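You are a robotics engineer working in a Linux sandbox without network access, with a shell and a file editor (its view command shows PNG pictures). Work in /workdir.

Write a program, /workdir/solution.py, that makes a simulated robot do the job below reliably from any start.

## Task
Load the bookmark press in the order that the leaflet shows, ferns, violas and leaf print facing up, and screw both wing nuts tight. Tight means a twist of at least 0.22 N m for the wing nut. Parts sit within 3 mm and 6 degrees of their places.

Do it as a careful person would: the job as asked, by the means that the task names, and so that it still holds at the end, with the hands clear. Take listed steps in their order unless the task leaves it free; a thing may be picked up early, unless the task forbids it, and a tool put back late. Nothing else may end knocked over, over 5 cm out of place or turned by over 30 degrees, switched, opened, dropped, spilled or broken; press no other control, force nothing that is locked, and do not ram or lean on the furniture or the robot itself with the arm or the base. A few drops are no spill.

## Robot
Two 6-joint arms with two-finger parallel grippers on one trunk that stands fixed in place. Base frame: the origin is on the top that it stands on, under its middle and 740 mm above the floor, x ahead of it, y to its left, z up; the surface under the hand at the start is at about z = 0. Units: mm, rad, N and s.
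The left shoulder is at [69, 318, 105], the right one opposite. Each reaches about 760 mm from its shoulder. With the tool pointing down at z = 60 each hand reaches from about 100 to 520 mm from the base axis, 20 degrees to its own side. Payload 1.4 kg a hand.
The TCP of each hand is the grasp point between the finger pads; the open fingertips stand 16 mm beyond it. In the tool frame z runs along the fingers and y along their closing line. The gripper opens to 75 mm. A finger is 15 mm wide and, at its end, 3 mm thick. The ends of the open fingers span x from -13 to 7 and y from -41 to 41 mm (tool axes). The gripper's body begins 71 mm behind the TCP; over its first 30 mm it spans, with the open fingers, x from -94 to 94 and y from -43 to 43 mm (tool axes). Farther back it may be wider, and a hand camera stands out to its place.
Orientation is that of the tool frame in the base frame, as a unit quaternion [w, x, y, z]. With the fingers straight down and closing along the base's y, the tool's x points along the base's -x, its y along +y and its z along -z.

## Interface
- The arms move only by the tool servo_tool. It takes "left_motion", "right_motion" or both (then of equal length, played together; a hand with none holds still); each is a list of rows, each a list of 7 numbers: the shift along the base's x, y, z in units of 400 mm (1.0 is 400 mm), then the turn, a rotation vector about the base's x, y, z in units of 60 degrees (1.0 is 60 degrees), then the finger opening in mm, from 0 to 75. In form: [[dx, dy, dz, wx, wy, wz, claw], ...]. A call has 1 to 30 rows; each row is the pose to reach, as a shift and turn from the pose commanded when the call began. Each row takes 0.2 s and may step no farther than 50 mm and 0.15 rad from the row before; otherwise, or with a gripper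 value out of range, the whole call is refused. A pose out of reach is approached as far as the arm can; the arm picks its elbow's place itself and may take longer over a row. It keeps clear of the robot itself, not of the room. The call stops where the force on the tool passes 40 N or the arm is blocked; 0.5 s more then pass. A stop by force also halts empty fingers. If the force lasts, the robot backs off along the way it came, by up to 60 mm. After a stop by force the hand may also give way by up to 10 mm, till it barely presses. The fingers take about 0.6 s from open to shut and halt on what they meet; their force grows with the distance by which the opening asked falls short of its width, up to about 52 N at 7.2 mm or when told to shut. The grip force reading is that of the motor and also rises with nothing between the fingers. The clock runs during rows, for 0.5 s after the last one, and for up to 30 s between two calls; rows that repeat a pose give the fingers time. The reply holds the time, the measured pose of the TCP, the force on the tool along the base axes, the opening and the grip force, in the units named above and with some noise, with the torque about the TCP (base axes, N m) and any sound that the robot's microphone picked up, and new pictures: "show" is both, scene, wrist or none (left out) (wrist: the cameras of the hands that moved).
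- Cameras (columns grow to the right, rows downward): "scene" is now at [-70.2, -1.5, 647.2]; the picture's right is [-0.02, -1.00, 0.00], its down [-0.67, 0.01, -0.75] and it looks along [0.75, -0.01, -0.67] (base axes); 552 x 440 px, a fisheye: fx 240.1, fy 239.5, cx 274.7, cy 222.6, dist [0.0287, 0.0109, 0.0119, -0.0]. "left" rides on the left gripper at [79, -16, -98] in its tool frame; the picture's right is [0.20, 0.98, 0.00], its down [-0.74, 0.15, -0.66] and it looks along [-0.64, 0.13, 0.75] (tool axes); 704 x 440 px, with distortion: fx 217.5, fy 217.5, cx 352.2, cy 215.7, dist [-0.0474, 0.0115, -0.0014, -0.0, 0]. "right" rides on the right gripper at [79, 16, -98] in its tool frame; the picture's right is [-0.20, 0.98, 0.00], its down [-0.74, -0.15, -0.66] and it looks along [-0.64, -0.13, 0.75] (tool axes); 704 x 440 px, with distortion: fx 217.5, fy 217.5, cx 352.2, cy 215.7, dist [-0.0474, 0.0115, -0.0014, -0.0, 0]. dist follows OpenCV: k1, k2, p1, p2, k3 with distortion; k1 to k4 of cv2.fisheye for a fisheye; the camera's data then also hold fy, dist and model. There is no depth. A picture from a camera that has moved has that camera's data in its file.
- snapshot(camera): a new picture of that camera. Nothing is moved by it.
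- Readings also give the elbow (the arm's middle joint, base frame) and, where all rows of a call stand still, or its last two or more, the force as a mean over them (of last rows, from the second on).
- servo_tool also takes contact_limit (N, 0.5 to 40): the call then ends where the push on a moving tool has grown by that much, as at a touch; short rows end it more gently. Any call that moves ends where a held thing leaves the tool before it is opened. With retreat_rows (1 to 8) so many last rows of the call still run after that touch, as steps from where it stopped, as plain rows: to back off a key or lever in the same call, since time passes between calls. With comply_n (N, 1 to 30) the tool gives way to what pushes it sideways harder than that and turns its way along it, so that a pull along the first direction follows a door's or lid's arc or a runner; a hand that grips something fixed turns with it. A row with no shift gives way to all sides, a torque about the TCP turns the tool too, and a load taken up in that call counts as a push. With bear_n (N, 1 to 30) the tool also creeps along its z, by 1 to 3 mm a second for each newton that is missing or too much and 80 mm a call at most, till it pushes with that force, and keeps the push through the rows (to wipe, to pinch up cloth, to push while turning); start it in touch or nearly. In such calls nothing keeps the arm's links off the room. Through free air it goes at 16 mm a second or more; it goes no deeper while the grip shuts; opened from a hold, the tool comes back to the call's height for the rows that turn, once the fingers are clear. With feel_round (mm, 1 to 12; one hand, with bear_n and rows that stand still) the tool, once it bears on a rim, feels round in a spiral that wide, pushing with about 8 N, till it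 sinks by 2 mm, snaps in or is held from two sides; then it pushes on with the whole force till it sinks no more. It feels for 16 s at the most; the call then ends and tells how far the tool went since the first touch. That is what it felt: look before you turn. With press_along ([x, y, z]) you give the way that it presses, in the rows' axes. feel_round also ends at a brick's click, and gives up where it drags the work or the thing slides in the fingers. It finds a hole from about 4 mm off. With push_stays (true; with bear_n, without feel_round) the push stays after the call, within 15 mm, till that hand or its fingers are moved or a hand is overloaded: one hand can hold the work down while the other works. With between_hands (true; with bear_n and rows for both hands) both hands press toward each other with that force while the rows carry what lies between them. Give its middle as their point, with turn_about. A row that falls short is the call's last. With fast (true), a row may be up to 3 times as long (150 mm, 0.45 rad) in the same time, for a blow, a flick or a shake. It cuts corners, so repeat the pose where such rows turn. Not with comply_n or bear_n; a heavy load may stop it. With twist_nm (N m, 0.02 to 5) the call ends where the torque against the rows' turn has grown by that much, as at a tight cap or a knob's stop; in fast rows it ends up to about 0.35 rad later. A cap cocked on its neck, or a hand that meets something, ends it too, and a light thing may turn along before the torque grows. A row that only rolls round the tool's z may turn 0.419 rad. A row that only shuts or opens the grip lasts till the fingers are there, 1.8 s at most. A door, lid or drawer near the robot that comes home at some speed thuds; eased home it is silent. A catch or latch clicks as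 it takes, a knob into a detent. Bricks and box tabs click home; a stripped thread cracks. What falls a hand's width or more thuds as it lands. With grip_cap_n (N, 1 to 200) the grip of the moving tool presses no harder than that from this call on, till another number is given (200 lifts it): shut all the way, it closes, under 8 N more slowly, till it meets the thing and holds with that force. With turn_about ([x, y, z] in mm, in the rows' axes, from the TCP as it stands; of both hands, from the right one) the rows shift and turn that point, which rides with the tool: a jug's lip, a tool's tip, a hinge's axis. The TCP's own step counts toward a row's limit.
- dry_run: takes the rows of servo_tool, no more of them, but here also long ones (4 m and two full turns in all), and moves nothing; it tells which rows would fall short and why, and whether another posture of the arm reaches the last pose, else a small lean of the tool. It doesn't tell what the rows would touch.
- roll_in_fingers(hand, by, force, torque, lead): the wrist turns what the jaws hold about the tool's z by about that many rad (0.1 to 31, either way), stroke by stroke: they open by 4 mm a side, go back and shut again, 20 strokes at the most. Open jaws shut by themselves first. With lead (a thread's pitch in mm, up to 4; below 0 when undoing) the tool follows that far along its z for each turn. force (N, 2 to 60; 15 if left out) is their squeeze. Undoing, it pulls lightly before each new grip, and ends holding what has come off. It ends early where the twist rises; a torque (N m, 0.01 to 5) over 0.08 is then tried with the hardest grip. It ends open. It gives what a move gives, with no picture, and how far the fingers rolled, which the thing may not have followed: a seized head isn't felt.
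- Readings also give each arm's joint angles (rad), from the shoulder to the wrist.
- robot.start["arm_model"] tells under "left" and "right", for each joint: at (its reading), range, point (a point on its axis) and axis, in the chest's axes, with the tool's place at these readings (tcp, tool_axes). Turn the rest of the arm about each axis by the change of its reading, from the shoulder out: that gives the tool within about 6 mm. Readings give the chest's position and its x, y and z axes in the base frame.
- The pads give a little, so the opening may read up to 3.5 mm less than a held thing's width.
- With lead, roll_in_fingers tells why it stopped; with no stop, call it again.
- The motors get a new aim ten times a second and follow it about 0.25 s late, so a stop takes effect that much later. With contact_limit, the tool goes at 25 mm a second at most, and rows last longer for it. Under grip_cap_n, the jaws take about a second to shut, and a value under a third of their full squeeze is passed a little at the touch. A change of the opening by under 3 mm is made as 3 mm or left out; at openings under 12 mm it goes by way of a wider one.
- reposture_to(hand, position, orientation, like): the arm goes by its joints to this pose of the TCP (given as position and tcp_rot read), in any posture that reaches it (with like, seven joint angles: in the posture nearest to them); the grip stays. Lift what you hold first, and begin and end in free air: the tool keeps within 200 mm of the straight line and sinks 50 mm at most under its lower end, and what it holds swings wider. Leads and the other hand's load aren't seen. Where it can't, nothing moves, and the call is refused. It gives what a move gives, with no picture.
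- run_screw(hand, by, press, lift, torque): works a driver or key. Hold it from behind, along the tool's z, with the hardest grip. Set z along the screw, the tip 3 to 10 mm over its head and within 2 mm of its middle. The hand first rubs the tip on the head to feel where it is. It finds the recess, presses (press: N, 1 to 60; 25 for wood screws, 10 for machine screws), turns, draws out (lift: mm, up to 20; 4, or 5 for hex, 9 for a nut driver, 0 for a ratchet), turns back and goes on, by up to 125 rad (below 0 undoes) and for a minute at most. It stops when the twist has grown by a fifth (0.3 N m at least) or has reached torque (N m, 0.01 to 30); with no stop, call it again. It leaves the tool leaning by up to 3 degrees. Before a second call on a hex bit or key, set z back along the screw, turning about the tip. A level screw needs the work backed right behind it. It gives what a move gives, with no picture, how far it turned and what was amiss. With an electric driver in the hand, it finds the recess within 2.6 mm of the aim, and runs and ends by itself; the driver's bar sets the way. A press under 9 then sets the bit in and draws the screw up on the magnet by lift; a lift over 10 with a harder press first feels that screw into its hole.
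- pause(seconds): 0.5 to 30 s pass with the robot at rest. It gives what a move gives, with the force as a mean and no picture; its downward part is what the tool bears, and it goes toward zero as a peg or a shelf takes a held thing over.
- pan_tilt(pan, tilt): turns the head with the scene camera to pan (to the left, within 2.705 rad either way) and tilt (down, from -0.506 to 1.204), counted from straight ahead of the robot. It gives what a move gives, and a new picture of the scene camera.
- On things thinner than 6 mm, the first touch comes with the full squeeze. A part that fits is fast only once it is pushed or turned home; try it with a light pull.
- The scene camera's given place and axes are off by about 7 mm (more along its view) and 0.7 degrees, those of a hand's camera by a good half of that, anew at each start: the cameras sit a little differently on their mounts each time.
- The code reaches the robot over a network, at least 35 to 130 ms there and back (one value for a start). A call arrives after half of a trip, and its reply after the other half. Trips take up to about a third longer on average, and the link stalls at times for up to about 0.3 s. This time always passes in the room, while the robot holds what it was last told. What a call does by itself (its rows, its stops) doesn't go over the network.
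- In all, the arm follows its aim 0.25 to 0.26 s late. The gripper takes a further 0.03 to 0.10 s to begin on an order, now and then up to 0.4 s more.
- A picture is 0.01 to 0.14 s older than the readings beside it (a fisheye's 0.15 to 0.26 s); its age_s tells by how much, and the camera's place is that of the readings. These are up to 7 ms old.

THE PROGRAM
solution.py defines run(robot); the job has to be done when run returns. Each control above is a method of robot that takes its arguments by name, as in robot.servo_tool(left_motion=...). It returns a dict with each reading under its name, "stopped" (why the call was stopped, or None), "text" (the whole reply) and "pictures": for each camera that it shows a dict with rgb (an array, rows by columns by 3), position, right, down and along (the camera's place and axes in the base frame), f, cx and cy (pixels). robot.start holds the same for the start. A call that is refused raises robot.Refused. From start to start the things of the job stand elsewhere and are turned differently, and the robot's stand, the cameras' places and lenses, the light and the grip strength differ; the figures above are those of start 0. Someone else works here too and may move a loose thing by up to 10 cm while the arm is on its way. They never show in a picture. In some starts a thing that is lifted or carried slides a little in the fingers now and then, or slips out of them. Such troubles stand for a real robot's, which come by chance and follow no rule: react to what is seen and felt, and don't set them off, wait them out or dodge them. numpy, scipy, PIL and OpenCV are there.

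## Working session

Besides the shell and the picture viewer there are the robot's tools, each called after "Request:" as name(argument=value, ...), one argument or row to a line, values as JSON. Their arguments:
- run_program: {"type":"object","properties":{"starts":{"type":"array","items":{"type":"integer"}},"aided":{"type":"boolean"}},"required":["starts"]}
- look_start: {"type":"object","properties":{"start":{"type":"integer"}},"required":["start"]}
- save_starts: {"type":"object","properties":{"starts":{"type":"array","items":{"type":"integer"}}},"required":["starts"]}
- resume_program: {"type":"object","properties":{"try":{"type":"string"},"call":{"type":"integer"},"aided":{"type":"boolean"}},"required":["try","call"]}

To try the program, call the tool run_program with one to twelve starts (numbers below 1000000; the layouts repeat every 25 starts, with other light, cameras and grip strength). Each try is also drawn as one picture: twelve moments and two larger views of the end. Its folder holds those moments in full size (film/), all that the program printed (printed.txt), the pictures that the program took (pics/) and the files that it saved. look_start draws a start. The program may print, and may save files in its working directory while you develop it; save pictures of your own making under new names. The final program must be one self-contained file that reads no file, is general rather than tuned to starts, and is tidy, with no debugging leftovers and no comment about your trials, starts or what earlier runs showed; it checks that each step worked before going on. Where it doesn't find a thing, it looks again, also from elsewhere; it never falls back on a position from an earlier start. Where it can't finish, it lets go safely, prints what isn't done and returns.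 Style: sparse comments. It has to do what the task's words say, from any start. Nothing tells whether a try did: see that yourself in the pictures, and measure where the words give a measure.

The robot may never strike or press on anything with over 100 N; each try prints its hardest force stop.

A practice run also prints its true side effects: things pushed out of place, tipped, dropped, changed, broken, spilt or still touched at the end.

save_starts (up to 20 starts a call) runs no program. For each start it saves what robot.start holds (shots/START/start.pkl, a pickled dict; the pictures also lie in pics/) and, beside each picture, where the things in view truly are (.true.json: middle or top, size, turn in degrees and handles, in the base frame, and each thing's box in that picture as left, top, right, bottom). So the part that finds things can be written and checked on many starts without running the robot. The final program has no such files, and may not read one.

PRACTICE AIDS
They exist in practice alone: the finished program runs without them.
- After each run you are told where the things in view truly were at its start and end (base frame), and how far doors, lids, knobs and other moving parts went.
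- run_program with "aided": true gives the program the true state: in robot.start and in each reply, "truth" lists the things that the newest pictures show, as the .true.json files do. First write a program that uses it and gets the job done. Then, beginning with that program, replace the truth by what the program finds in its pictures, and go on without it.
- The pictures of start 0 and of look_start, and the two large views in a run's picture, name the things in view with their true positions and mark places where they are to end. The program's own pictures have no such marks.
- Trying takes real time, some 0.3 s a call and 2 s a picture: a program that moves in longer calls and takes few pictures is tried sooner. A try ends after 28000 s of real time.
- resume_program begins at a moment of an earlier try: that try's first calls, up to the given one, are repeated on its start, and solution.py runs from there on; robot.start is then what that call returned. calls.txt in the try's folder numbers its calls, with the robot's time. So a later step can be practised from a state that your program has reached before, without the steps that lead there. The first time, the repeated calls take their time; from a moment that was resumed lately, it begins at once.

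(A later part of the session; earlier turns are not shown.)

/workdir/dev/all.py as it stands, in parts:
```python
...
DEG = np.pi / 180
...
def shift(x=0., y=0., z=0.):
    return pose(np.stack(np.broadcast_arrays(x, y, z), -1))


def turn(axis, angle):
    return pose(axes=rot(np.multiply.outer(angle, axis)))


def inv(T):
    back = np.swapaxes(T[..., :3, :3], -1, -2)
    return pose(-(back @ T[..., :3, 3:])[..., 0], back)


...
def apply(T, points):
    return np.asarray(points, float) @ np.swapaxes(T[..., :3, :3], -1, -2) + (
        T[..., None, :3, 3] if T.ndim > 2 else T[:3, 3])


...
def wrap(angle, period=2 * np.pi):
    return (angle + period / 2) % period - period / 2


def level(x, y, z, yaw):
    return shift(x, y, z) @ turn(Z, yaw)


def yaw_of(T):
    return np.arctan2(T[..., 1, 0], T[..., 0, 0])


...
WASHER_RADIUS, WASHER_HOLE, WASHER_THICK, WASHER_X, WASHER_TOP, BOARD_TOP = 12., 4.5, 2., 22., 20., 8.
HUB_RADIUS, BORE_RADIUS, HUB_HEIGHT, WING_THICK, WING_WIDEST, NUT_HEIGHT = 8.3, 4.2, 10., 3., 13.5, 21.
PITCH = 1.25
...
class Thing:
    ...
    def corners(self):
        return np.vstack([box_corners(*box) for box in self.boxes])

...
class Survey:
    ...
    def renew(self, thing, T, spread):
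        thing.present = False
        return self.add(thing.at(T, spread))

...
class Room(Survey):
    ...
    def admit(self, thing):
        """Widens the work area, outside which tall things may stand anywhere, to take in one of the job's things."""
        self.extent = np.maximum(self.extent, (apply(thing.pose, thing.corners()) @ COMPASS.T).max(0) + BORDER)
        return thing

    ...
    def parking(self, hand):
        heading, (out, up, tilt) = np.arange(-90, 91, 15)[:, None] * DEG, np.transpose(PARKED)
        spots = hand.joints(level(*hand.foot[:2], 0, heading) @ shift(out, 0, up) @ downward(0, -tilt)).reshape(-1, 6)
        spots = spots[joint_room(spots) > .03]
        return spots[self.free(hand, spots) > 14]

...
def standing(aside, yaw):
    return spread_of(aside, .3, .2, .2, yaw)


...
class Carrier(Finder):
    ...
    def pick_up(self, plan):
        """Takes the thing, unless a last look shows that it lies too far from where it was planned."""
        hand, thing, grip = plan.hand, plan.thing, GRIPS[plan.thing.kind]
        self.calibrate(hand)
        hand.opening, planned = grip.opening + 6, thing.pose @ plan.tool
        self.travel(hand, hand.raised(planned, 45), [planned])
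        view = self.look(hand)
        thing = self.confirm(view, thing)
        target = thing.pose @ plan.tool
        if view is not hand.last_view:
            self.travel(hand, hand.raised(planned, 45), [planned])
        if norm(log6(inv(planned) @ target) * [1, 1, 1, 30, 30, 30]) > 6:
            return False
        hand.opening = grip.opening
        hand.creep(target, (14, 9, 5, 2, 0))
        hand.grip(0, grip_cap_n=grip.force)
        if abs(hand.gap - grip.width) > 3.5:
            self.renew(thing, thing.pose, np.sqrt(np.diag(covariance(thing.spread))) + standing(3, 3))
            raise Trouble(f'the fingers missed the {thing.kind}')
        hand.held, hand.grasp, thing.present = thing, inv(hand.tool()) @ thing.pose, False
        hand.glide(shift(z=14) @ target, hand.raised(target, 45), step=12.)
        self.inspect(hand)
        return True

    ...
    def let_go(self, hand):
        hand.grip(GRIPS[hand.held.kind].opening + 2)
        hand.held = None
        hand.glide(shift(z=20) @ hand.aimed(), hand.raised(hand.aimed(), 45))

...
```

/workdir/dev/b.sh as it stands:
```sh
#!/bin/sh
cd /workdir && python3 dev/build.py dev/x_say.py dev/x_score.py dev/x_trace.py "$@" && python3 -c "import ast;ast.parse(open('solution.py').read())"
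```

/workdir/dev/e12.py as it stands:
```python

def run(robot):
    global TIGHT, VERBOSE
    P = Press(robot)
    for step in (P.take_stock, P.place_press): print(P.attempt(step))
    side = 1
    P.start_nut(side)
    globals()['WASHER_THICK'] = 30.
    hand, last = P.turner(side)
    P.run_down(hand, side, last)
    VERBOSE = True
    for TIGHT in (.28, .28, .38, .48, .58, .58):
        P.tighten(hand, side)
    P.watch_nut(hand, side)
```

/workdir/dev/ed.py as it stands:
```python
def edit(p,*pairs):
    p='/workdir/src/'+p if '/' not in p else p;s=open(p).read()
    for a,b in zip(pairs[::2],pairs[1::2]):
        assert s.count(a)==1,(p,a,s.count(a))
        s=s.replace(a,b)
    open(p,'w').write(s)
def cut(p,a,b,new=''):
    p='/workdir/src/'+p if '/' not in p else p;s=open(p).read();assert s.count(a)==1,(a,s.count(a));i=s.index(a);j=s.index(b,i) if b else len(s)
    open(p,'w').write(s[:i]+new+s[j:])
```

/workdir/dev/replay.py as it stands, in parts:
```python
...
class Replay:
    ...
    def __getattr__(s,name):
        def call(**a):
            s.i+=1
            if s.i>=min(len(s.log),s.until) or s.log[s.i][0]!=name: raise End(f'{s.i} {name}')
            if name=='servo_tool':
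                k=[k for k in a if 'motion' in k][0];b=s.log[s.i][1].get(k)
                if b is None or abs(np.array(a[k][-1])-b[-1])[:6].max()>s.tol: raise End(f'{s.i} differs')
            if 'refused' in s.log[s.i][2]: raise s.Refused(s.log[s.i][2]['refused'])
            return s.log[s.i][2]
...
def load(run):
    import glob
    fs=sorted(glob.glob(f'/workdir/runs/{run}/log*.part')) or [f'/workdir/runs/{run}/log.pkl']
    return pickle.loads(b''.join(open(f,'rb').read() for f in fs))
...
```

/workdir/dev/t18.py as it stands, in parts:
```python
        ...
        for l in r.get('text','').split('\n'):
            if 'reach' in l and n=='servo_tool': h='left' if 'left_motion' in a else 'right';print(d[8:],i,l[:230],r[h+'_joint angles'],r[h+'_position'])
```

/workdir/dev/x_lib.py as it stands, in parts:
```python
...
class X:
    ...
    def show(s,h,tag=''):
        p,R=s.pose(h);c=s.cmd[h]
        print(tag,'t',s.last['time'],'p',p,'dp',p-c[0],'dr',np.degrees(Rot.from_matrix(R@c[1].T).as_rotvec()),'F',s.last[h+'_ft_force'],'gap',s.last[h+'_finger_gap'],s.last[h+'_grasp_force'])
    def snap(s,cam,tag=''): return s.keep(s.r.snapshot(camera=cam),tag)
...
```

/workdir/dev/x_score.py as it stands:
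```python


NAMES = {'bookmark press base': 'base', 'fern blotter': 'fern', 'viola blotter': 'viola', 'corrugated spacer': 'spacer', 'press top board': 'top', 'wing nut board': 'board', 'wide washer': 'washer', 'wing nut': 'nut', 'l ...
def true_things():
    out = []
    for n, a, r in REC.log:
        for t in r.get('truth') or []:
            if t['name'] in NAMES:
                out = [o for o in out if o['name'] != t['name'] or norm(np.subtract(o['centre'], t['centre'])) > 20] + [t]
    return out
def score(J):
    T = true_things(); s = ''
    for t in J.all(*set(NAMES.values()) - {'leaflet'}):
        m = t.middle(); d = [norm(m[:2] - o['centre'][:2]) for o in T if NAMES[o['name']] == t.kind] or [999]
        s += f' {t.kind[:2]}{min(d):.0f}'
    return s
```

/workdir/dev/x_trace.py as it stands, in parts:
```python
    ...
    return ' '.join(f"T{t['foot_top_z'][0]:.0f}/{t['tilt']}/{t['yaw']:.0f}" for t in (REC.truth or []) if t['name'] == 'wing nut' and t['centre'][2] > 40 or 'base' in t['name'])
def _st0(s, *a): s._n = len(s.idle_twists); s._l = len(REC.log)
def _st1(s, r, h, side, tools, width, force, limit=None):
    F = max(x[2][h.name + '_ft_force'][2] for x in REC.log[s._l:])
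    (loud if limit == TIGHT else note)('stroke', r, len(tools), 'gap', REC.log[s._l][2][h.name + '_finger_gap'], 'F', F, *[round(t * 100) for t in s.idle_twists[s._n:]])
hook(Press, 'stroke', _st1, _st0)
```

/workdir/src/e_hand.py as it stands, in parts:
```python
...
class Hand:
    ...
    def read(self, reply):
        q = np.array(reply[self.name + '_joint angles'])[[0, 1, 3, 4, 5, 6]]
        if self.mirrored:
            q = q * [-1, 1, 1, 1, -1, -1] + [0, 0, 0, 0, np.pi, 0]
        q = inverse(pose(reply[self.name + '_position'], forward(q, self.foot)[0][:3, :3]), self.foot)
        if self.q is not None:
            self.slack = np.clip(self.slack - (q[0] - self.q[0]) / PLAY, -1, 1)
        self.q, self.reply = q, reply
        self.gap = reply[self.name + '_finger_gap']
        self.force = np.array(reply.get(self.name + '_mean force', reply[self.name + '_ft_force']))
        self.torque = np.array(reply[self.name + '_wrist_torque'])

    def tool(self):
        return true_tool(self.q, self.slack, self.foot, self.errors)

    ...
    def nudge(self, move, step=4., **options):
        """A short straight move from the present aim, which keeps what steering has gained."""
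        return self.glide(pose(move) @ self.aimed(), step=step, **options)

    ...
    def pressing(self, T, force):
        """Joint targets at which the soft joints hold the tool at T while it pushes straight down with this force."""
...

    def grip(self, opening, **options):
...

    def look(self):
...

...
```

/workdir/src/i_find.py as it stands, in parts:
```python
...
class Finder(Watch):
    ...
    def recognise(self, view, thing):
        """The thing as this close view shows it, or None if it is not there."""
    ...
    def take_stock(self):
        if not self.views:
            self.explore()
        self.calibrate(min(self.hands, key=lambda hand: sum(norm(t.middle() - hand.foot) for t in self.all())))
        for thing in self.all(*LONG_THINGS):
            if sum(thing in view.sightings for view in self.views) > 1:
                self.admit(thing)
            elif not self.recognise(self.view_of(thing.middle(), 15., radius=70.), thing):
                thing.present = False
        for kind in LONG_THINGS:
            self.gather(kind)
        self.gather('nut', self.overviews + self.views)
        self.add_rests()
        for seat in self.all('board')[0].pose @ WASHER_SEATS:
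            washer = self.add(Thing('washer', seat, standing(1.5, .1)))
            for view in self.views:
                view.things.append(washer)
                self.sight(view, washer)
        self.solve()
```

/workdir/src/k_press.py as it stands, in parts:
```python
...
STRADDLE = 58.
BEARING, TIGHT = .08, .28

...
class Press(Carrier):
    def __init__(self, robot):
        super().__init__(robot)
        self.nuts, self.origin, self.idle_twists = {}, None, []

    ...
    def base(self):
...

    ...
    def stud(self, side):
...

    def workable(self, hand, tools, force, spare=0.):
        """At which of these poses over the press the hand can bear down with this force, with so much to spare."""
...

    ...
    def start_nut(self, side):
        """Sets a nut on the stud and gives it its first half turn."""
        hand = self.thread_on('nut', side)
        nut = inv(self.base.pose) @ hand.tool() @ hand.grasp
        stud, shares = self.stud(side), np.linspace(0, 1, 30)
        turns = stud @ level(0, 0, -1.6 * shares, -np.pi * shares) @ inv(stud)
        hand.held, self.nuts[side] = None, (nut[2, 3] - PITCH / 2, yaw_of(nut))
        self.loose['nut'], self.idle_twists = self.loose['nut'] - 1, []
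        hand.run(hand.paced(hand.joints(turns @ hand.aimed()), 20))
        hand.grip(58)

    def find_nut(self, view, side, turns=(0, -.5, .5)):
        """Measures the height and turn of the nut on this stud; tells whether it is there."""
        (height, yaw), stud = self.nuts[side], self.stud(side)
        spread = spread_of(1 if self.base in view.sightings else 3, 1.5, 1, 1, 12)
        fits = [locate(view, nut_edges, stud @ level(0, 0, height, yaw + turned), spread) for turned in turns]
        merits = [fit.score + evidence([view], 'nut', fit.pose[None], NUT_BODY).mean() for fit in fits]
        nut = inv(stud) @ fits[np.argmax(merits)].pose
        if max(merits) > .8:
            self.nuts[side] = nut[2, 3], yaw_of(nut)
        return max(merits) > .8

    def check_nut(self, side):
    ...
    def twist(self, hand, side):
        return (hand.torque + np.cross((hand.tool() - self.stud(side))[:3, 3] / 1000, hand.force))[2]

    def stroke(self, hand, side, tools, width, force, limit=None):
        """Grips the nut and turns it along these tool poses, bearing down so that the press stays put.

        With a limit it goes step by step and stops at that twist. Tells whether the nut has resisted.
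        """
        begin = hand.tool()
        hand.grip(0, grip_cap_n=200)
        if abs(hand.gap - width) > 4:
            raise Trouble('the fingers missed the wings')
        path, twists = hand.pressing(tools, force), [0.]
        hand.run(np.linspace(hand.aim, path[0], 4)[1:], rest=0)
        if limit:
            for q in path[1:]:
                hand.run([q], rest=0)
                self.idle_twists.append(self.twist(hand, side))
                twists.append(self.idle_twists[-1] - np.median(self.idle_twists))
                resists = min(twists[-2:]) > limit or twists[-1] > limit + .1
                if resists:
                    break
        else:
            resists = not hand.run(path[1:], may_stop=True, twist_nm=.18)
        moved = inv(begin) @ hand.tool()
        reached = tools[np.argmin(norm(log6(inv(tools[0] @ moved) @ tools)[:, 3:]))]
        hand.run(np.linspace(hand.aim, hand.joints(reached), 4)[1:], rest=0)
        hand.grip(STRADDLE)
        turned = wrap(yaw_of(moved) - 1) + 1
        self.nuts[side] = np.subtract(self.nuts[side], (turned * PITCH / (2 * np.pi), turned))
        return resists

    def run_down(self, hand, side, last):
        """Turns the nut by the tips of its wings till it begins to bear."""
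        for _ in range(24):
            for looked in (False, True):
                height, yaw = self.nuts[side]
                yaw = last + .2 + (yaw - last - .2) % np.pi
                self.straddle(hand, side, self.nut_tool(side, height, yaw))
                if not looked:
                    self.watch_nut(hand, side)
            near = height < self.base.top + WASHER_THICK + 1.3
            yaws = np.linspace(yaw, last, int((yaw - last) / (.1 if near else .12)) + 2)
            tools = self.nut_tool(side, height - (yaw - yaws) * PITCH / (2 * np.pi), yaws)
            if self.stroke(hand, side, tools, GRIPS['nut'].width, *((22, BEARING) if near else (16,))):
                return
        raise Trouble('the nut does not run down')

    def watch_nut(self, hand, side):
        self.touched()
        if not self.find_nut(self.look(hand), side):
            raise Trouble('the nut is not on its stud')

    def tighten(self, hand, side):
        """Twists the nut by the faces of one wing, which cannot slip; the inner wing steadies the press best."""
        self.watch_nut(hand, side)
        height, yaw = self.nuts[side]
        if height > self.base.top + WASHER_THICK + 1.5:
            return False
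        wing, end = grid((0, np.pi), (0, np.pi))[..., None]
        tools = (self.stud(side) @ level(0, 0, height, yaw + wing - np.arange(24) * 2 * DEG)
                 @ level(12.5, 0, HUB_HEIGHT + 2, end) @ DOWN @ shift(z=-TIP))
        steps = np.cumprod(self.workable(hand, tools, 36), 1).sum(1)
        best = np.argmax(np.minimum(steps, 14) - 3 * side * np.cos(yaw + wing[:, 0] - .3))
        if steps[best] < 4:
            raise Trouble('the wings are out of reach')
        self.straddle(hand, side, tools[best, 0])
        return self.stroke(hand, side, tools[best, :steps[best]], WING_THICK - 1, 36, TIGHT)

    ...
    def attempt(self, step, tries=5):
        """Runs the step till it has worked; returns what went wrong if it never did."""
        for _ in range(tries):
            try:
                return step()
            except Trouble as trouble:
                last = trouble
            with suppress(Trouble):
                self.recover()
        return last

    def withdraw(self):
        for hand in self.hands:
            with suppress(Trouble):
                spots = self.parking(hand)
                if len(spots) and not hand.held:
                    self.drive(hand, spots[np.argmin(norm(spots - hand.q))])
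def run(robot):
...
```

```bash
cd /workdir/dev && cat b.txt; tail -12 ../runs/028_start2/trace.txt; cat > rd.py <<'EOF'
from replay import *
log,notes=load(sys.argv[1])
for i in range(int(sys.argv[2]),min(len(log),int(sys.argv[3])+1)):
    n,a,r=log[i]
    if n=='servo_tool' and 'text' in r:
        h='left' if 'left_motion' in a else 'right'
        print(i,len(a[h+'_motion']),r[h+'_position'],r[h+'_ft_force'],r[h+'_wrist_torque'][2],r[h+'_finger_gap'],r[h+'_grasp_force'],(r['stopped'] or '')[:70],*[f"{t['name'][-4:]}{t['centre']}{t['yaw']}/{t['tilt']}" for t in r.get('truth') or [] if any(k in t['name'] for k in sys.argv[4:]) and 'board' not in t['name'][-5:] and np.hypot(*np.subtract(t['centre'],r[h+'_position'])[:2])<110])
    else: print(i,n)
EOF
python3 rd.py 028_start2 218 228 nut base
```

```text
0 fe:l4 sp:l3 vi:l3 sp:l7 to:l3 wa:l3 nu:l5>l5>l3 nu:l6>l3 7s
1 fe:l3 sp:l3 vi:l3 sp:l5 to:r5 wa:l4 wa:l3 nu:r7>l4 nu:l10>l5 8s
2 base r7 26mm 5deg fe:r5 sp:r4 vi:r4 sp:r5 to:r4 wa:r2 wa:r2 nu:r6>r4 nu:r6>r3 13s
3 base l7 59mm -24deg fe:l3 sp:l3 vi:l3 sp:l4 to:l3 wa:l3 wa:l4 nu:l4>l8>l3 nu:r8>l4 14s
4 fe:l6 sp:r3 vi:r4 sp:l7 to:r5 wa:r3 wa:r4 nu:r8>r3 nu:FAIL 7s
5 base l4 40mm -5deg fe:l4 sp:l3 vi:l4 sp:r3 to:l5 wa:l3 nu:l4>l7>l3 nu:l7>l3 16s
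6 fe:l5 sp:l3 vi:l4 sp:l21(x-72 z-7 p23 l11) to:l3 wa:l3 wa:l4 nu:l4>l7>l4 nu:l8>l4 7s
7 base l3 17mm -2deg fe:l5 sp:l3 vi:l3 sp:l9(x-28 z-6 p23 l0) to:l3 wa:l3 wa:l3 nu:l4>l7>l3 nu:FAIL 10s
8 fe:r3 sp:r3 vi:r3 sp:r4 to:r4 wa:r4 wa:r3 nu:r3>r6>r4 nu:r5>r3 9s
9 base l4 24mm -6deg fe:l3 sp:l3 vi:l2 sp:l3 to:r5 wa:l3 wa:l3 nu:r8>l4 nu:drag75/0>l6>l4 14s
10 fe:r4 sp:r3 vi:r3 sp:r4 to:r8(x14 z-9 p0 l9) wa:r3 wa:r3 nu:drag75/0>r3>r10>r3 8s
11 fe:l6 sp:l3 vi:l4 sp:l9(x-72 z-6 p23 l0) to:l3 wa:l3 nu:l4>l8>l4 nu:l9>l4 6s
12 fe:l4 sp:l3 vi:l3 sp:l14(x-28 z-7 p0 l12) to:l5 wa:l3 wa:l3 nu:l4>l7>l4 nu:l9>l4 8s
13 fe:l6 sp:l3 vi:l4 sp:l10(x0 z-8 p23 l5) to:l3 wa:l3 wa:l3 nu:l4>l5>l8>l3 nu:l10>l3 11s
14 fe:r4 sp:r4 vi:r4 sp:r4 to:r4 wa:r3 wa:r3 nu:r4>r8>r3 nu:r10>r3 9s
15 fe:l4 sp:l4 vi:l3 sp:l4 to:l4 wa:l3 wa:l3 nu:drag75/0>l9>l3 nu:drag75/42>drag75/24>r5>l13>l3 13s
16 fe:l6 sp:l3 vi:l4 sp:l19(x-20 z-7 p18 l8) to:l4 wa:l3 wa:l3 nu:l4>l6>l4 nu:l7>l3 7s
17 fe:l7 sp:l3 vi:l5 sp:l10(x-72 z-6 p23 l0) to:l3 wa:l3 wa:l3 nu:l6>l3 nu:FAIL 6s
18 fe:l9(x-48 z-6 p23 l0) sp:l4 vi:l6 sp:drag75/36>l9(x-72 z-7 p18 l3) to:l4 wa:l3 wa:l3 nu:l6>l3 nu:drag75/12>l6>l2 5s
19 base l7 57mm 18deg fe:l4 sp:l3 vi:l3 sp:l6 to:l3 wa:l3 wa:l3 nu:l5>l4 nu:l8>l3 11s
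20 fe:l5 sp:l3 vi:l4 sp:l6 to:l4 wa:l3 wa:l4 nu:l6>l3 nu:drag75/24>r8>l5 7s
21 base l7 45mm -31deg fe:l3 sp:l3 vi:l3 sp:r4 to:r5 wa:l4 nu:r7>l4 nu:r7>l4 21s
22 base r7 37mm 45deg fe:l3 sp:r3 vi:l3 sp:l3 to:r3 nu:l4>l9>r3 nu:drag75/12>drag75/0>drag75/6>drag75/0>drag75/6>FAIL 17s
23 fe:l6 sp:l4 vi:l4 sp:drag75/30>l6 to:l3 wa:l3 wa:l4 nu:l4>l8>l3 7s
24 fe:l7 sp:l3 vi:l4 sp:drag75/36>l7 to:l4 wa:l3 wa:l4 nu:l4>l7>l3 nu:l8>l5 8s
#169   nut True 51.24 0.66 0.46/0.39/0.7 [0.9 0.8 -0.0] T0/0/105 T51/0/-144
#176 stroke False 28 gap 38.40 F 16.10
#179   nut True 50.50 -0.63 0.46/0.39/0.6 [1.7 0.2 -0.3] T0/0/105 T50/0/36
#186 stroke False 28 gap 38.40 F 16.60
#189   nut True 50.86 0.03 0.47/0.38/0.6 [-1.4 0.3 0.1] T0/0/105 T50/0/-145
#196 stroke False 28 gap 38.40 F 15.70
#199   nut True 49.96 -0.20 0.45/0.39/0.6 [0.6 0.0 -0.0] T0/0/105 T49/0/35
#206 stroke False 28 gap 38.40 F 16.00
#209   nut True 49.87 -0.02 0.46/0.39/0.7 [-0.3 0.3 -0.1] T0/0/105 T48/0/-145
#216 stroke False 28 gap 38.40 F 15.20
#219   nut True 49.27 0.55 0.46/0.39/0.5 [0.4 2.2 -1.1] T0/0/104 T48/0/36
#228 TROUBLE the right arm was stopped: stopped in row 1 (right hand): the held thing left the tool; the commanded pose is now the measured one run/_logged_run/stroke/run_down/run
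218 3 [194.9, -127.4, 71.5] [0.8, 1.7, 0.5] -0.02 58.5 0.1  base[209.0, -210.0, 29.0]104.0/0  nut[190.0, -130.0, 58.0]36.0/0
219 snapshot
220 3 [194.4, -127.7, 71.6] [0.9, 0.1, -0.5] 0.02 58.5 0.0  base[209.0, -210.0, 29.0]104.0/0  nut[190.0, -130.0, 58.0]36.0/0
221 2 [194.4, -127.4, 71.2] [0.6, 0.0, 0.0] 0.03 38.4 54.7  base[210.0, -210.0, 29.0]104.0/0  nut[190.0, -130.0, 58.0]36.0/0
222 3 [192.8, -126.9, 70.3] [0.5, 0.4, 21.1] 0.1 38.4 55.4  base[209.0, -210.0, 29.0]104.0/0  nut[190.0, -130.0, 58.0]36.0/0
223 1 [193.6, -127.5, 69.3] [0.3, -1.7, 20.5] 0.45 38.4 55.0  base[209.0, -210.0, 29.0]103.0/0  nut[190.0, -130.0, 58.0]33.0/0
224 1 [193.6, -127.4, 69.1] [-1.4, -0.9, 20.9] 0.36 38.4 54.9  base[204.0, -210.0, 29.0]101.0/0  nut[189.0, -129.0, 58.0]31.0/0
225 1 [193.1, -127.2, 68.2] [-1.1, -0.5, 20.1] 0.43 38.4 54.7  base[199.0, -210.0, 29.0]97.0/0  nut[188.0, -129.0, 58.0]28.0/0
226 1 [193.5, -127.4, 67.3] [-0.7, 1.8, 19.8] 0.4 38.1 54.8  base[195.0, -210.0, 29.0]95.0/0  nut[188.0, -129.0, 58.0]25.0/0
227 1 [193.7, -127.6, 65.9] [-1.2, -0.4, 19.9] 0.16 37.8 51.5  base[195.0, -210.0, 29.0]95.0/0  nut[188.0, -129.0, 58.0]25.0/0
228 1 [187.5, -122.5, 45.7] [0.0, 1.6, 1.5] 0.01 0.0 33.3 stopped in row 1 (right hand): the held thing left the tool; the comma base[196.0, -228.0, 29.0]107.0/0  nut[171.0, -150.0, 58.0]42.0/0
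```

```bash
cd /workdir && cat > /tmp/ed4.py <<'EOF'
exec(open('/workdir/dev/ed.py').read())
edit('k_press.py',
"BEARING, TIGHT = .08, .28", "IDLE, BEARING, TIGHT = .06, .07, .28",
"{}, None, []", "{}, None, {hand: [IDLE] * 5 for hand in self.hands}",
"        self.loose['nut'], self.idle_twists = self.loose['nut'] - 1, []\n", "        self.loose['nut'] -= 1\n",
"""                self.idle_twists.append(self.twist(hand, side))
                twists.append(self.idle_twists[-1] - np.median(self.idle_twists))
                resists = min(twists[-2:]) > limit or twists[-1] > limit + .1
""", """                twists.append(self.twist(hand, side))
                resists = min(twists[-2:]) > limit or twists[-1] > limit + .07
""",
"""        return (hand.torque + np.cross((hand.tool() - self.stud(side))[:3, 3] / 1000, hand.force))[2]
""", '''        """The twist about the stud, beyond what the joints' friction shows while the nut runs freely."""
        readings = self.idle_twists[hand]
        readings.append((hand.torque + np.cross((hand.tool() - self.stud(side))[:3, 3] / 1000, hand.force))[2])
        return readings[-1] - np.median(readings)
''',
"self.nuts[side] = nut[2, 3], yaw_of(nut)", "self.nuts[side] = min(nut[2, 3], height + .2), yaw_of(nut)",
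"""            near = height < self.base.top + WASHER_THICK + 1.3
            yaws = np.linspace(yaw, last, int((yaw - last) / (.1 if near else .12)) + 2)
""", """            near = height < self.base.top + WASHER_THICK + 2.5
            yaws = np.linspace(yaw, last, int((yaw - last) / .12) + 2)
""",
"*((22, BEARING) if near else (16,))", "15, BEARING if near else None",
"WASHER_THICK + 1.5:", "WASHER_THICK + 2.5:",
"level(12.5, 0, HUB_HEIGHT + 2, end)", "level(11.3, 0, HUB_HEIGHT + 2, end)",
"level(0, 0, height, yaw + wing", "level(0, 0, self.base.top + WASHER_THICK, yaw + wing")
edit('/workdir/dev/x_trace.py', "def _st0(s, *a): s._n = len(s.idle_twists)", "def _st0(s, h, *a): s._n = len(s.idle_twists[h])", "s.idle_twists[s._n:]", "s.idle_twists[h][s._n:]")
EOF
python3 /tmp/ed4.py; dev/b.sh dev/e12.py
```

```text
(no output)
```

Request:
run_program(
  starts=[2],
  aided=true,
)

```text
start 2: the program crashed; ended at 623 s after 404 calls; force stops 0; side effects: none; picture: runs/029_start2/film.png
truly, at the start (base frame, mm): bookmark press base middle [189.0, -216.0, 29.0], turned 103.0 degrees; fern blotter middle [245.0, 45.0, 18.0], turned 3.0 degrees; corrugated spacer middle [305.0, -417.0, 18.0], turned 32.0 degrees; viola blotter middle [248.0, -34.0, 18.0], turned 3.0 degrees; corrugated spacer middle [241.0, 125.0, 18.0], turned 3.0 degrees; press top board middle [348.0, -485.0, 22.0], turned 32.0 degrees; wide washer middle [316.0, -207.0, 19.0], turned -74.0 degrees; wide washer middle [328.0, -249.0, 19.0], turned -74.0 degrees; wing nut middle [447.0, -134.0, 9.0], turned -113.0 degrees; wing nut middle [459.0, -214.0, 9.0], turned -142.0 degrees; wing nut board middle [322.0, -228.0, 10.0], turned -74.0 degrees; press board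 rest middle [326.0, -451.0, 8.0], turned -58.0 degrees; leaflet middle [613.0, -171.0, 133.0], turned -90.0 degrees; yard pothos middle [687.0, 405.0, 87.0], turned -95.0 degrees; blotter rest middle [245.0, 45.0, 8.0], turned -87.0 degrees
truly, at the end (base frame, mm): bookmark press base middle [161.0, -188.0, 29.0], turned 65.0 degrees; fern blotter middle [245.0, 45.0, 18.0], turned 3.0 degrees; corrugated spacer middle [305.0, -417.0, 18.0], turned 32.0 degrees; viola blotter middle [248.0, -34.0, 18.0], turned 3.0 degrees; corrugated spacer middle [241.0, 125.0, 18.0], turned 3.0 degrees; press top board middle [348.0, -485.0, 22.0], turned 32.0 degrees; wing nut middle [196.0, -114.0, 58.0], turned -2.0 degrees; wing nut middle [459.0, -214.0, 9.0], turned -142.0 degrees; wing nut board middle [322.0, -228.0, 10.0], turned -74.0 degrees; blotter rest middle [245.0, 45.0, 8.0], turned -87.0 degrees; press board rest middle [326.0, -451.0, 8.0], turned -58.0 degrees; yard pothos middle [687.0, 405.0, 87.0], turned -95.0 degrees; leaflet middle [613.0, -171.0, 133.0], turned -90.0 degrees
None
#67 moved press [8.7 -29.0 0.3 0.1 -0.1 4.0]
None
#325   nut True 48.25 -0.02 0.74/0.38/1.0 [-1.3 -0.0 -0.6] T0/0/104 T48/0/52
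#341 stroke True 24 gap 2.50 F 31.60 5 18 26 28 25 30 28 30 27 28 44
#342   nut True 48.38 3.64 0.61/0.98/1.4 [-0.2 0.3 -2.9] T0/0/102 T48/0/34
#351 stroke True 24 gap 2.20 F 30.70 22 29 41 43
#352   nut True 47.86 2.96 0.65/0.99/1.0 [-0.6 4.2 -3.0] T0/0/99 T48/0/31
#365 stroke True 24 gap 2.20 F 34.60 17 33 43 47 42 45 52 51
#366   nut True 47.92 -0.03 0.11/0.98/-1.0 [-0.0 -0.0 0.0] T0/0/87 T48/0/20
#377 stroke True 24 gap 2.50 F 34.10 20 29 39 52 55 58
#378   nut True 47.93 -0.02 0.09/1.00/-1.0 [0.0 0.0 0.0] T0/0/78 T48/0/10
#404 TROUBLE the right arm was stopped: stopped in row 1 (right hand): the held thing left the tool; the commanded pose is now the measured one run/_logged_run/stroke/tighten/run
cpu 100 MB 442
Traceback (most recent call last):
  File "solution.py", line 2291, in run
    try: _run(rec)
         ~~~~^^^^^
  File "solution.py", line 2267, in run
    P.tighten(hand, side)
    ~~~~~~~~~^^^^^^^^^^^^
  File "solution.py", line 2105, in tighten
    return self.stroke(hand, side, tools[best, :steps[best]], WING_THICK - 1, 36, TIGHT)
           ~~~~~~~~~~~^^^^^^^^^^^^^^^^^^^^^^^^^^^^^^^^^^^^^^^^^^^^^^^^^^^^^^^^^^^^^^^^^^
  File "solution.py", line 2203, in g
    r = f(s, *a, **k)
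  File "solution.py", line 2055, in stroke
    hand.run([q], rest=0)
    ~~~~~~~~^^^^^^^^^^^^^
  File "solution.py", line 2178, in _logged_run
    q0, a0 = s.q.copy(), s.aim.copy(); r = _hand_run(s, path, *a, **k); NOTES['moves'].append((s.name, q0, a0, np.array(path), s.q.copy(), r, bool(s.held))); return r
                                           ~~~~~~~~~^^^^^^^^^^^^^^^^^^
  File "solution.py", line 806, in run
    raise Trouble(f"the {self.name} arm was stopped: {reply['stopped'] or 'out of reach'}")
<run_path>.Trouble: the right arm was stopped: stopped in row 1 (right hand): the held thing left the tool; the commanded pose is now the measured one
```

```bash
cd /workdir/dev && grep stroke ../runs/029_start2/trace.txt | tail -7 | head -3; python3 rd.py 029_start2 320 377 nut base | sed 's/, /,/g; s/\.0//g'
```

```text
#291 stroke False 28 gap 38.40 F 16.20 6 8 9 4 6 5 8 9 5 6 3 6 8 8 1 6 11 5 6 2 2 4 10 11 8 7 8
#324 stroke True 28 gap 38.40 F 14.90 5 11 7 9 7 5 7 7 7 10 7 7 5 6 7 5 3 1 10 7 4 8 11 16 22
#341 stroke True 24 gap 2.50 F 31.60 5 18 26 28 25 30 28 30 27 28 44
320 1 [197.1,-124,67] [-0.6,0.3,12.4] 0.11 38.4 54.8  base[217,-199,29]105/0  nut[196,-120,58]65/0
321 1 [196.5,-124,66.8] [1.4,1.9,13.6] 0.16 38.4 54.6  base[217,-199,29]105/0  nut[196,-120,58]59/0
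322 1 [196.1,-123.8,66.7] [1.4,0.8,14.4] 0.22 38.4 54.7  base[217,-199,29]105/0  nut[196,-120,58]53/0
323 3 [195.9,-123.1,67.6] [-0.6,-0.4,0] 05 38.4 55.1  base[217,-199,29]104/0  nut[196,-120,58]52/0
324 2 [196.3,-123.1,67.6] [0.2,0.3,-0.2] 0 58.5 0.1  base[217,-199,29]104/0  nut[196,-120,58]52/0
325 snapshot
326 15 [195.1,-133.2,73.8] [0.7,0,-0.3] -01 58.5 0  base[217,-199,29]104/0  nut[196,-120,58]52/0
327 2 [194.1,-134,74.1] [-0.3,-0.3,-0.2] -02 2.5 55.1  base[218,-199,29]104/0  nut[199,-120,58]51/0
328 3 [193.1,-134.6,69.7] [-0.2,-1.5,31.1] -06 2.5 55  base[218,-199,29]104/0  nut[199,-120,58]51/0
329 1 [193.1,-134.9,69.6] [-0.3,0.8,31.6] 06 2.5 54.8  base[218,-199,29]104/0  nut[199,-120,58]51/0
330 1 [193.1,-134.8,69.7] [-0.7,-1.1,30.5] 0.18 2.5 55.2  base[218,-199,29]104/0  nut[199,-120,58]50/0
331 1 [192.6,-134.2,69.8] [0.5,-1.2,30.4] 0.24 2.5 54.8  base[218,-199,29]104/0  nut[199,-120,58]49/0
332 1 [192.4,-134.5,69.7] [-0.5,-1.8,30.4] 0.27 2.5 54.7  base[218,-199,29]104/0  nut[199,-120,58]47/0
333 1 [192.1,-134.6,69.6] [0,-0.4,29.5] 0.25 2.5 55.2  base[218,-199,29]104/0  nut[199,-120,58]45/0
334 1 [191.9,-134.4,69.5] [-1.5,-0.5,29.9] 0.31 2.5 55.1  base[218,-199,29]104/0  nut[199,-120,58]44/0
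335 1 [191.5,-134,69.3] [-0.8,-0.1,29.9] 0.29 2.8 55  base[218,-199,29]104/0  nut[199,-120,58]42/0
336 1 [191.1,-133.8,69.1] [0.7,-1.5,31.6] 0.28 2.8 55.1  base[218,-199,29]104/0  nut[199,-120,58]40/0
337 1 [191.6,-132.8,70.1] [-0.4,-1.9,29.8] 0.26 2.8 54.9  base[218,-199,29]104/0  nut[199,-120,58]38/0
338 1 [190.5,-133,69.1] [0,-1.2,31.2] 0.27 2.8 54.8  base[218,-199,29]104/0  nut[199,-120,58]36/0
339 1 [190.4,-133,69] [-0.6,-0.1,29.3] 0.44 2.8 55.1  base[218,-199,29]104/0  nut[199,-120,58]36/0
340 3 [190.4,-131.8,73.9] [0.3,-1.5,-0.7] 07 2.5 54.7  base[216,-200,29]102/0  nut[199,-120,58]34/0
341 2 [191,-131.3,74.2] [-0.5,-1.5,0.4] 02 57.7 0.1  base[216,-200,29]102/0  nut[200,-120,58]34/0
342 snapshot
343 3 [193.5,-130.3,74.7] [-0.1,0.2,-0.4] -05 57.7 0  base[216,-200,29]102/0  nut[200,-120,58]34/0
344 2 [193.7,-130.7,74.2] [-1,0.3,0.2] -02 2.2 55.2  base[217,-201,29]102/0  nut[200,-120,58]34/0
345 3 [193.2,-132,69.9] [-1.7,-2.7,30.2] -04 2.2 55.5  base[217,-201,29]102/0  nut[200,-120,58]34/0
346 1 [193.1,-132.1,69.9] [0.1,-1,30.4] 0.21 2.5 54.7  base[217,-201,29]102/0  nut[200,-120,58]34/0
347 1 [193.2,-132.1,69.9] [-0.9,0.2,30.7] 0.3 2.5 54.6  base[217,-201,29]102/0  nut[200,-120,58]34/0
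348 1 [193.2,-132.2,69.8] [-2.1,-1.4,30.7] 0.41 2.5 55.4  base[217,-201,29]102/0  nut[200,-120,58]34/0
349 1 [192.7,-132.2,69.8] [0.3,-0.7,29] 0.42 2.5 55.1  base[215,-201,29]101/0  nut[199,-120,58]33/0
350 3 [192.7,-130.5,74.2] [-2.1,-1.5,0.7] 0.15 2.5 55  base[212,-202,29]99/0  nut[200,-121,58]31/0
351 2 [193.4,-130.5,73.7] [-0.6,-0.7,-0.6] 02 58 0  base[212,-202,29]99/0  nut[200,-121,58]31/0
352 snapshot
353 3 [194.4,-130.1,74.4] [-1,-0.7,-0.5] 03 58 0  base[212,-202,29]99/0  nut[200,-121,58]31/0
354 2 [194.6,-130.1,74.4] [0,0.6,-0.4] 03 2.2 55  base[212,-202,29]99/0  nut[200,-121,58]31/0
355 3 [193.3,-130.9,69.6] [1.3,-0.2,34.6] 0.1 2.2 55.3  base[212,-202,29]99/0  nut[200,-121,58]31/0
356 1 [194,-131.4,69.7] [0,-1.1,31.4] 0.16 2.2 54.8  base[212,-202,29]99/0  nut[200,-121,58]31/0
357 1 [194,-131.4,69.7] [0.9,-0.8,31.5] 0.32 2.5 54.7  base[212,-202,29]99/0  nut[200,-121,58]31/0
358 1 [193.9,-131.5,69.6] [-0.4,0,30.6] 0.43 2.5 55  base[212,-202,29]98/0  nut[200,-121,58]31/0
359 1 [193.2,-131.6,69.6] [-1.3,-0.7,32] 0.47 2.5 54.9  base[210,-202,29]97/0  nut[199,-121,58]30/0
360 1 [192.5,-131.5,69.6] [-0.8,-0.2,30] 0.42 2.5 54.6  base[206,-203,29]95/0  nut[199,-121,58]28/0
361 1 [192,-131,69.5] [-1.1,0.7,31.1] 0.46 2.5 54.8  base[204,-203,29]94/0  nut[199,-121,58]26/0
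362 1 [191.3,-130.6,69.4] [-0.4,0,30.6] 0.52 2.5 55  base[201,-202,29]92/0  nut[198,-120,58]24/0
363 1 [190.6,-130.2,69.3] [-1.8,-0.8,29.2] 0.51 2.8 55  base[198,-203,29]90/0  nut[198,-121,58]22/0
364 3 [191.5,-128.6,74.2] [-2.5,-0.8,0] 04 2.5 55  base[195,-203,29]87/0  nut[199,-121,58]20/0
365 2 [192.6,-128.2,73.9] [0.1,0.8,0.8] -01 58.5 0  base[195,-203,29]87/0  nut[199,-121,58]20/0
366 snapshot
367 3 [213.2,-121.6,73.6] [0.7,-0.5,-0.3] 0 58.5 0.1  base[195,-203,29]87/0  nut[199,-121,58]20/0
368 2 [214.3,-121,73.5] [0.8,0.2,1.2] 08 2.5 54.7  base[191,-204,29]86/0  nut[197,-122,58]18/0
369 3 [213.9,-122.8,68.6] [-0.5,-0.2,34.1] 06 2.5 54.5  base[191,-204,29]86/0  nut[197,-122,58]18/0
370 1 [213.8,-123,68.6] [-0.4,0,30] 0.2 2.5 54.8  base[191,-204,29]86/0  nut[197,-122,58]18/0
371 1 [213.8,-123.1,68.6] [-0.1,0.9,30.1] 0.28 2.8 55.1  base[191,-204,29]86/0  nut[197,-122,58]18/0
372 1 [213.7,-123.1,68.5] [0,0.5,28.4] 0.38 2.8 54.3  base[191,-204,29]85/0  nut[197,-122,58]18/0
373 1 [213.5,-123.1,68.3] [-1.8,0.5,28.2] 0.51 3.1 54.9  base[189,-204,29]85/0  nut[197,-122,58]17/0
374 1 [213.4,-123.1,67.9] [-1.5,3,29.9] 0.52 3.1 54.7  base[188,-203,29]84/0  nut[197,-121,58]16/0
375 1 [213.2,-122.9,67.5] [0.6,1.1,31.6] 0.57 3.1 55  base[185,-202,29]82/0  nut[197,-121,58]15/0
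376 3 [213.8,-124.1,72.5] [-2.3,-1.1,-0.4] 01 2.5 55.5  base[180,-203,29]78/0  nut[197,-123,58]11/0
377 2 [214.6,-123.3,73.1] [0.9,0.6,-1.1] 02 57.7 0  base[180,-203,29]78/0  nut[197,-123,58]10/0
```

```bash
cd /workdir && cat > /tmp/ed5.py <<'EOF'
exec(open('/workdir/dev/ed.py').read())
cut('k_press.py', "        path, twists = hand.pressing", "    def run_down", '''        path, twists = hand.pressing(tools, force), [0.] * 8
        hand.run(np.linspace(hand.aim, path[0], 4)[1:], rest=0)
        if limit:
            for q in path[1:]:
                hand.run([q], rest=0)
                twists.append(self.twist(hand, side))
                resists = max(twists[-1] - .07, min(twists[-2:]), 1.15 * np.mean(twists[-8:])) > limit
                if resists:
                    break
        else:
            resists = not hand.run(path[1:], may_stop=True, twist_nm=.15)
        turned, stud = wrap(yaw_of(inv(begin) @ hand.tool()) - 1) + 1, self.stud(side)
        self.nuts[side] = np.subtract(self.nuts[side], (turned * PITCH / (2 * np.pi), turned))
        eased = stud @ turn(Z, 2 * DEG * resists - turned) @ inv(stud) @ tools[0]
        hand.run([hand.pressing(eased, share * force) for share in (1, .6, .3, 0)], rest=0)
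        hand.grip(STRADDLE)
        return resists

''')
edit('k_press.py',
"""        if max(merits) > .8:
            self.nuts[side] = min(nut[2, 3], height + .2), yaw_of(nut)
        return max(merits) > .8
""", """        if max(merits) < .8:
            return False
        self.nuts[side] = min(nut[2, 3], height + .2), yaw_of(nut)
        if self.base not in view.sightings:
            self.renew(self.base, self.base.pose @ shift(*nut[:2, 3]), standing(3, 3))
        return True
""",
"""        if not self.find_nut(self.look(hand), side):
""", """        view = self.look(hand)
        self.recognise(view, self.base)
        if not self.find_nut(view, side):
""",
"np.arange(24) * 2 * DEG", "np.arange(18) * 2 * DEG",
"WING_THICK - 1, 36, TIGHT", "WING_THICK - 1, 34, TIGHT", "self.workable(hand, tools, 36)", "self.workable(hand, tools, 34)",
"""            with suppress(Trouble):
                spots = self.parking(hand)
                if len(spots) and not hand.held:
""", """            with suppress(Trouble):
                if hand.held:
                    lowest = apply(hand.tool() @ hand.grasp, hand.held.corners())[:, 2].min()
                    hand.nudge(-lowest * Z, contact_limit=6, may_stop=True)
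                    self.let_go(hand)
            with suppress(Trouble):
                spots = self.parking(hand)
                if len(spots):
""")
edit('i_find.py',
"""            if sum(thing in view.sightings for view in self.views) > 1:
                self.admit(thing)
            elif""", """            views = [view for view in self.views if thing in view.sightings]
            if len(views) > 1:
                self.admit(self.recognise(max(views, key=lambda view: view.fits[thing].share), thing) or thing)
            elif""")
EOF
python3 /tmp/ed5.py; dev/b.sh
```

```text
(no output)
```

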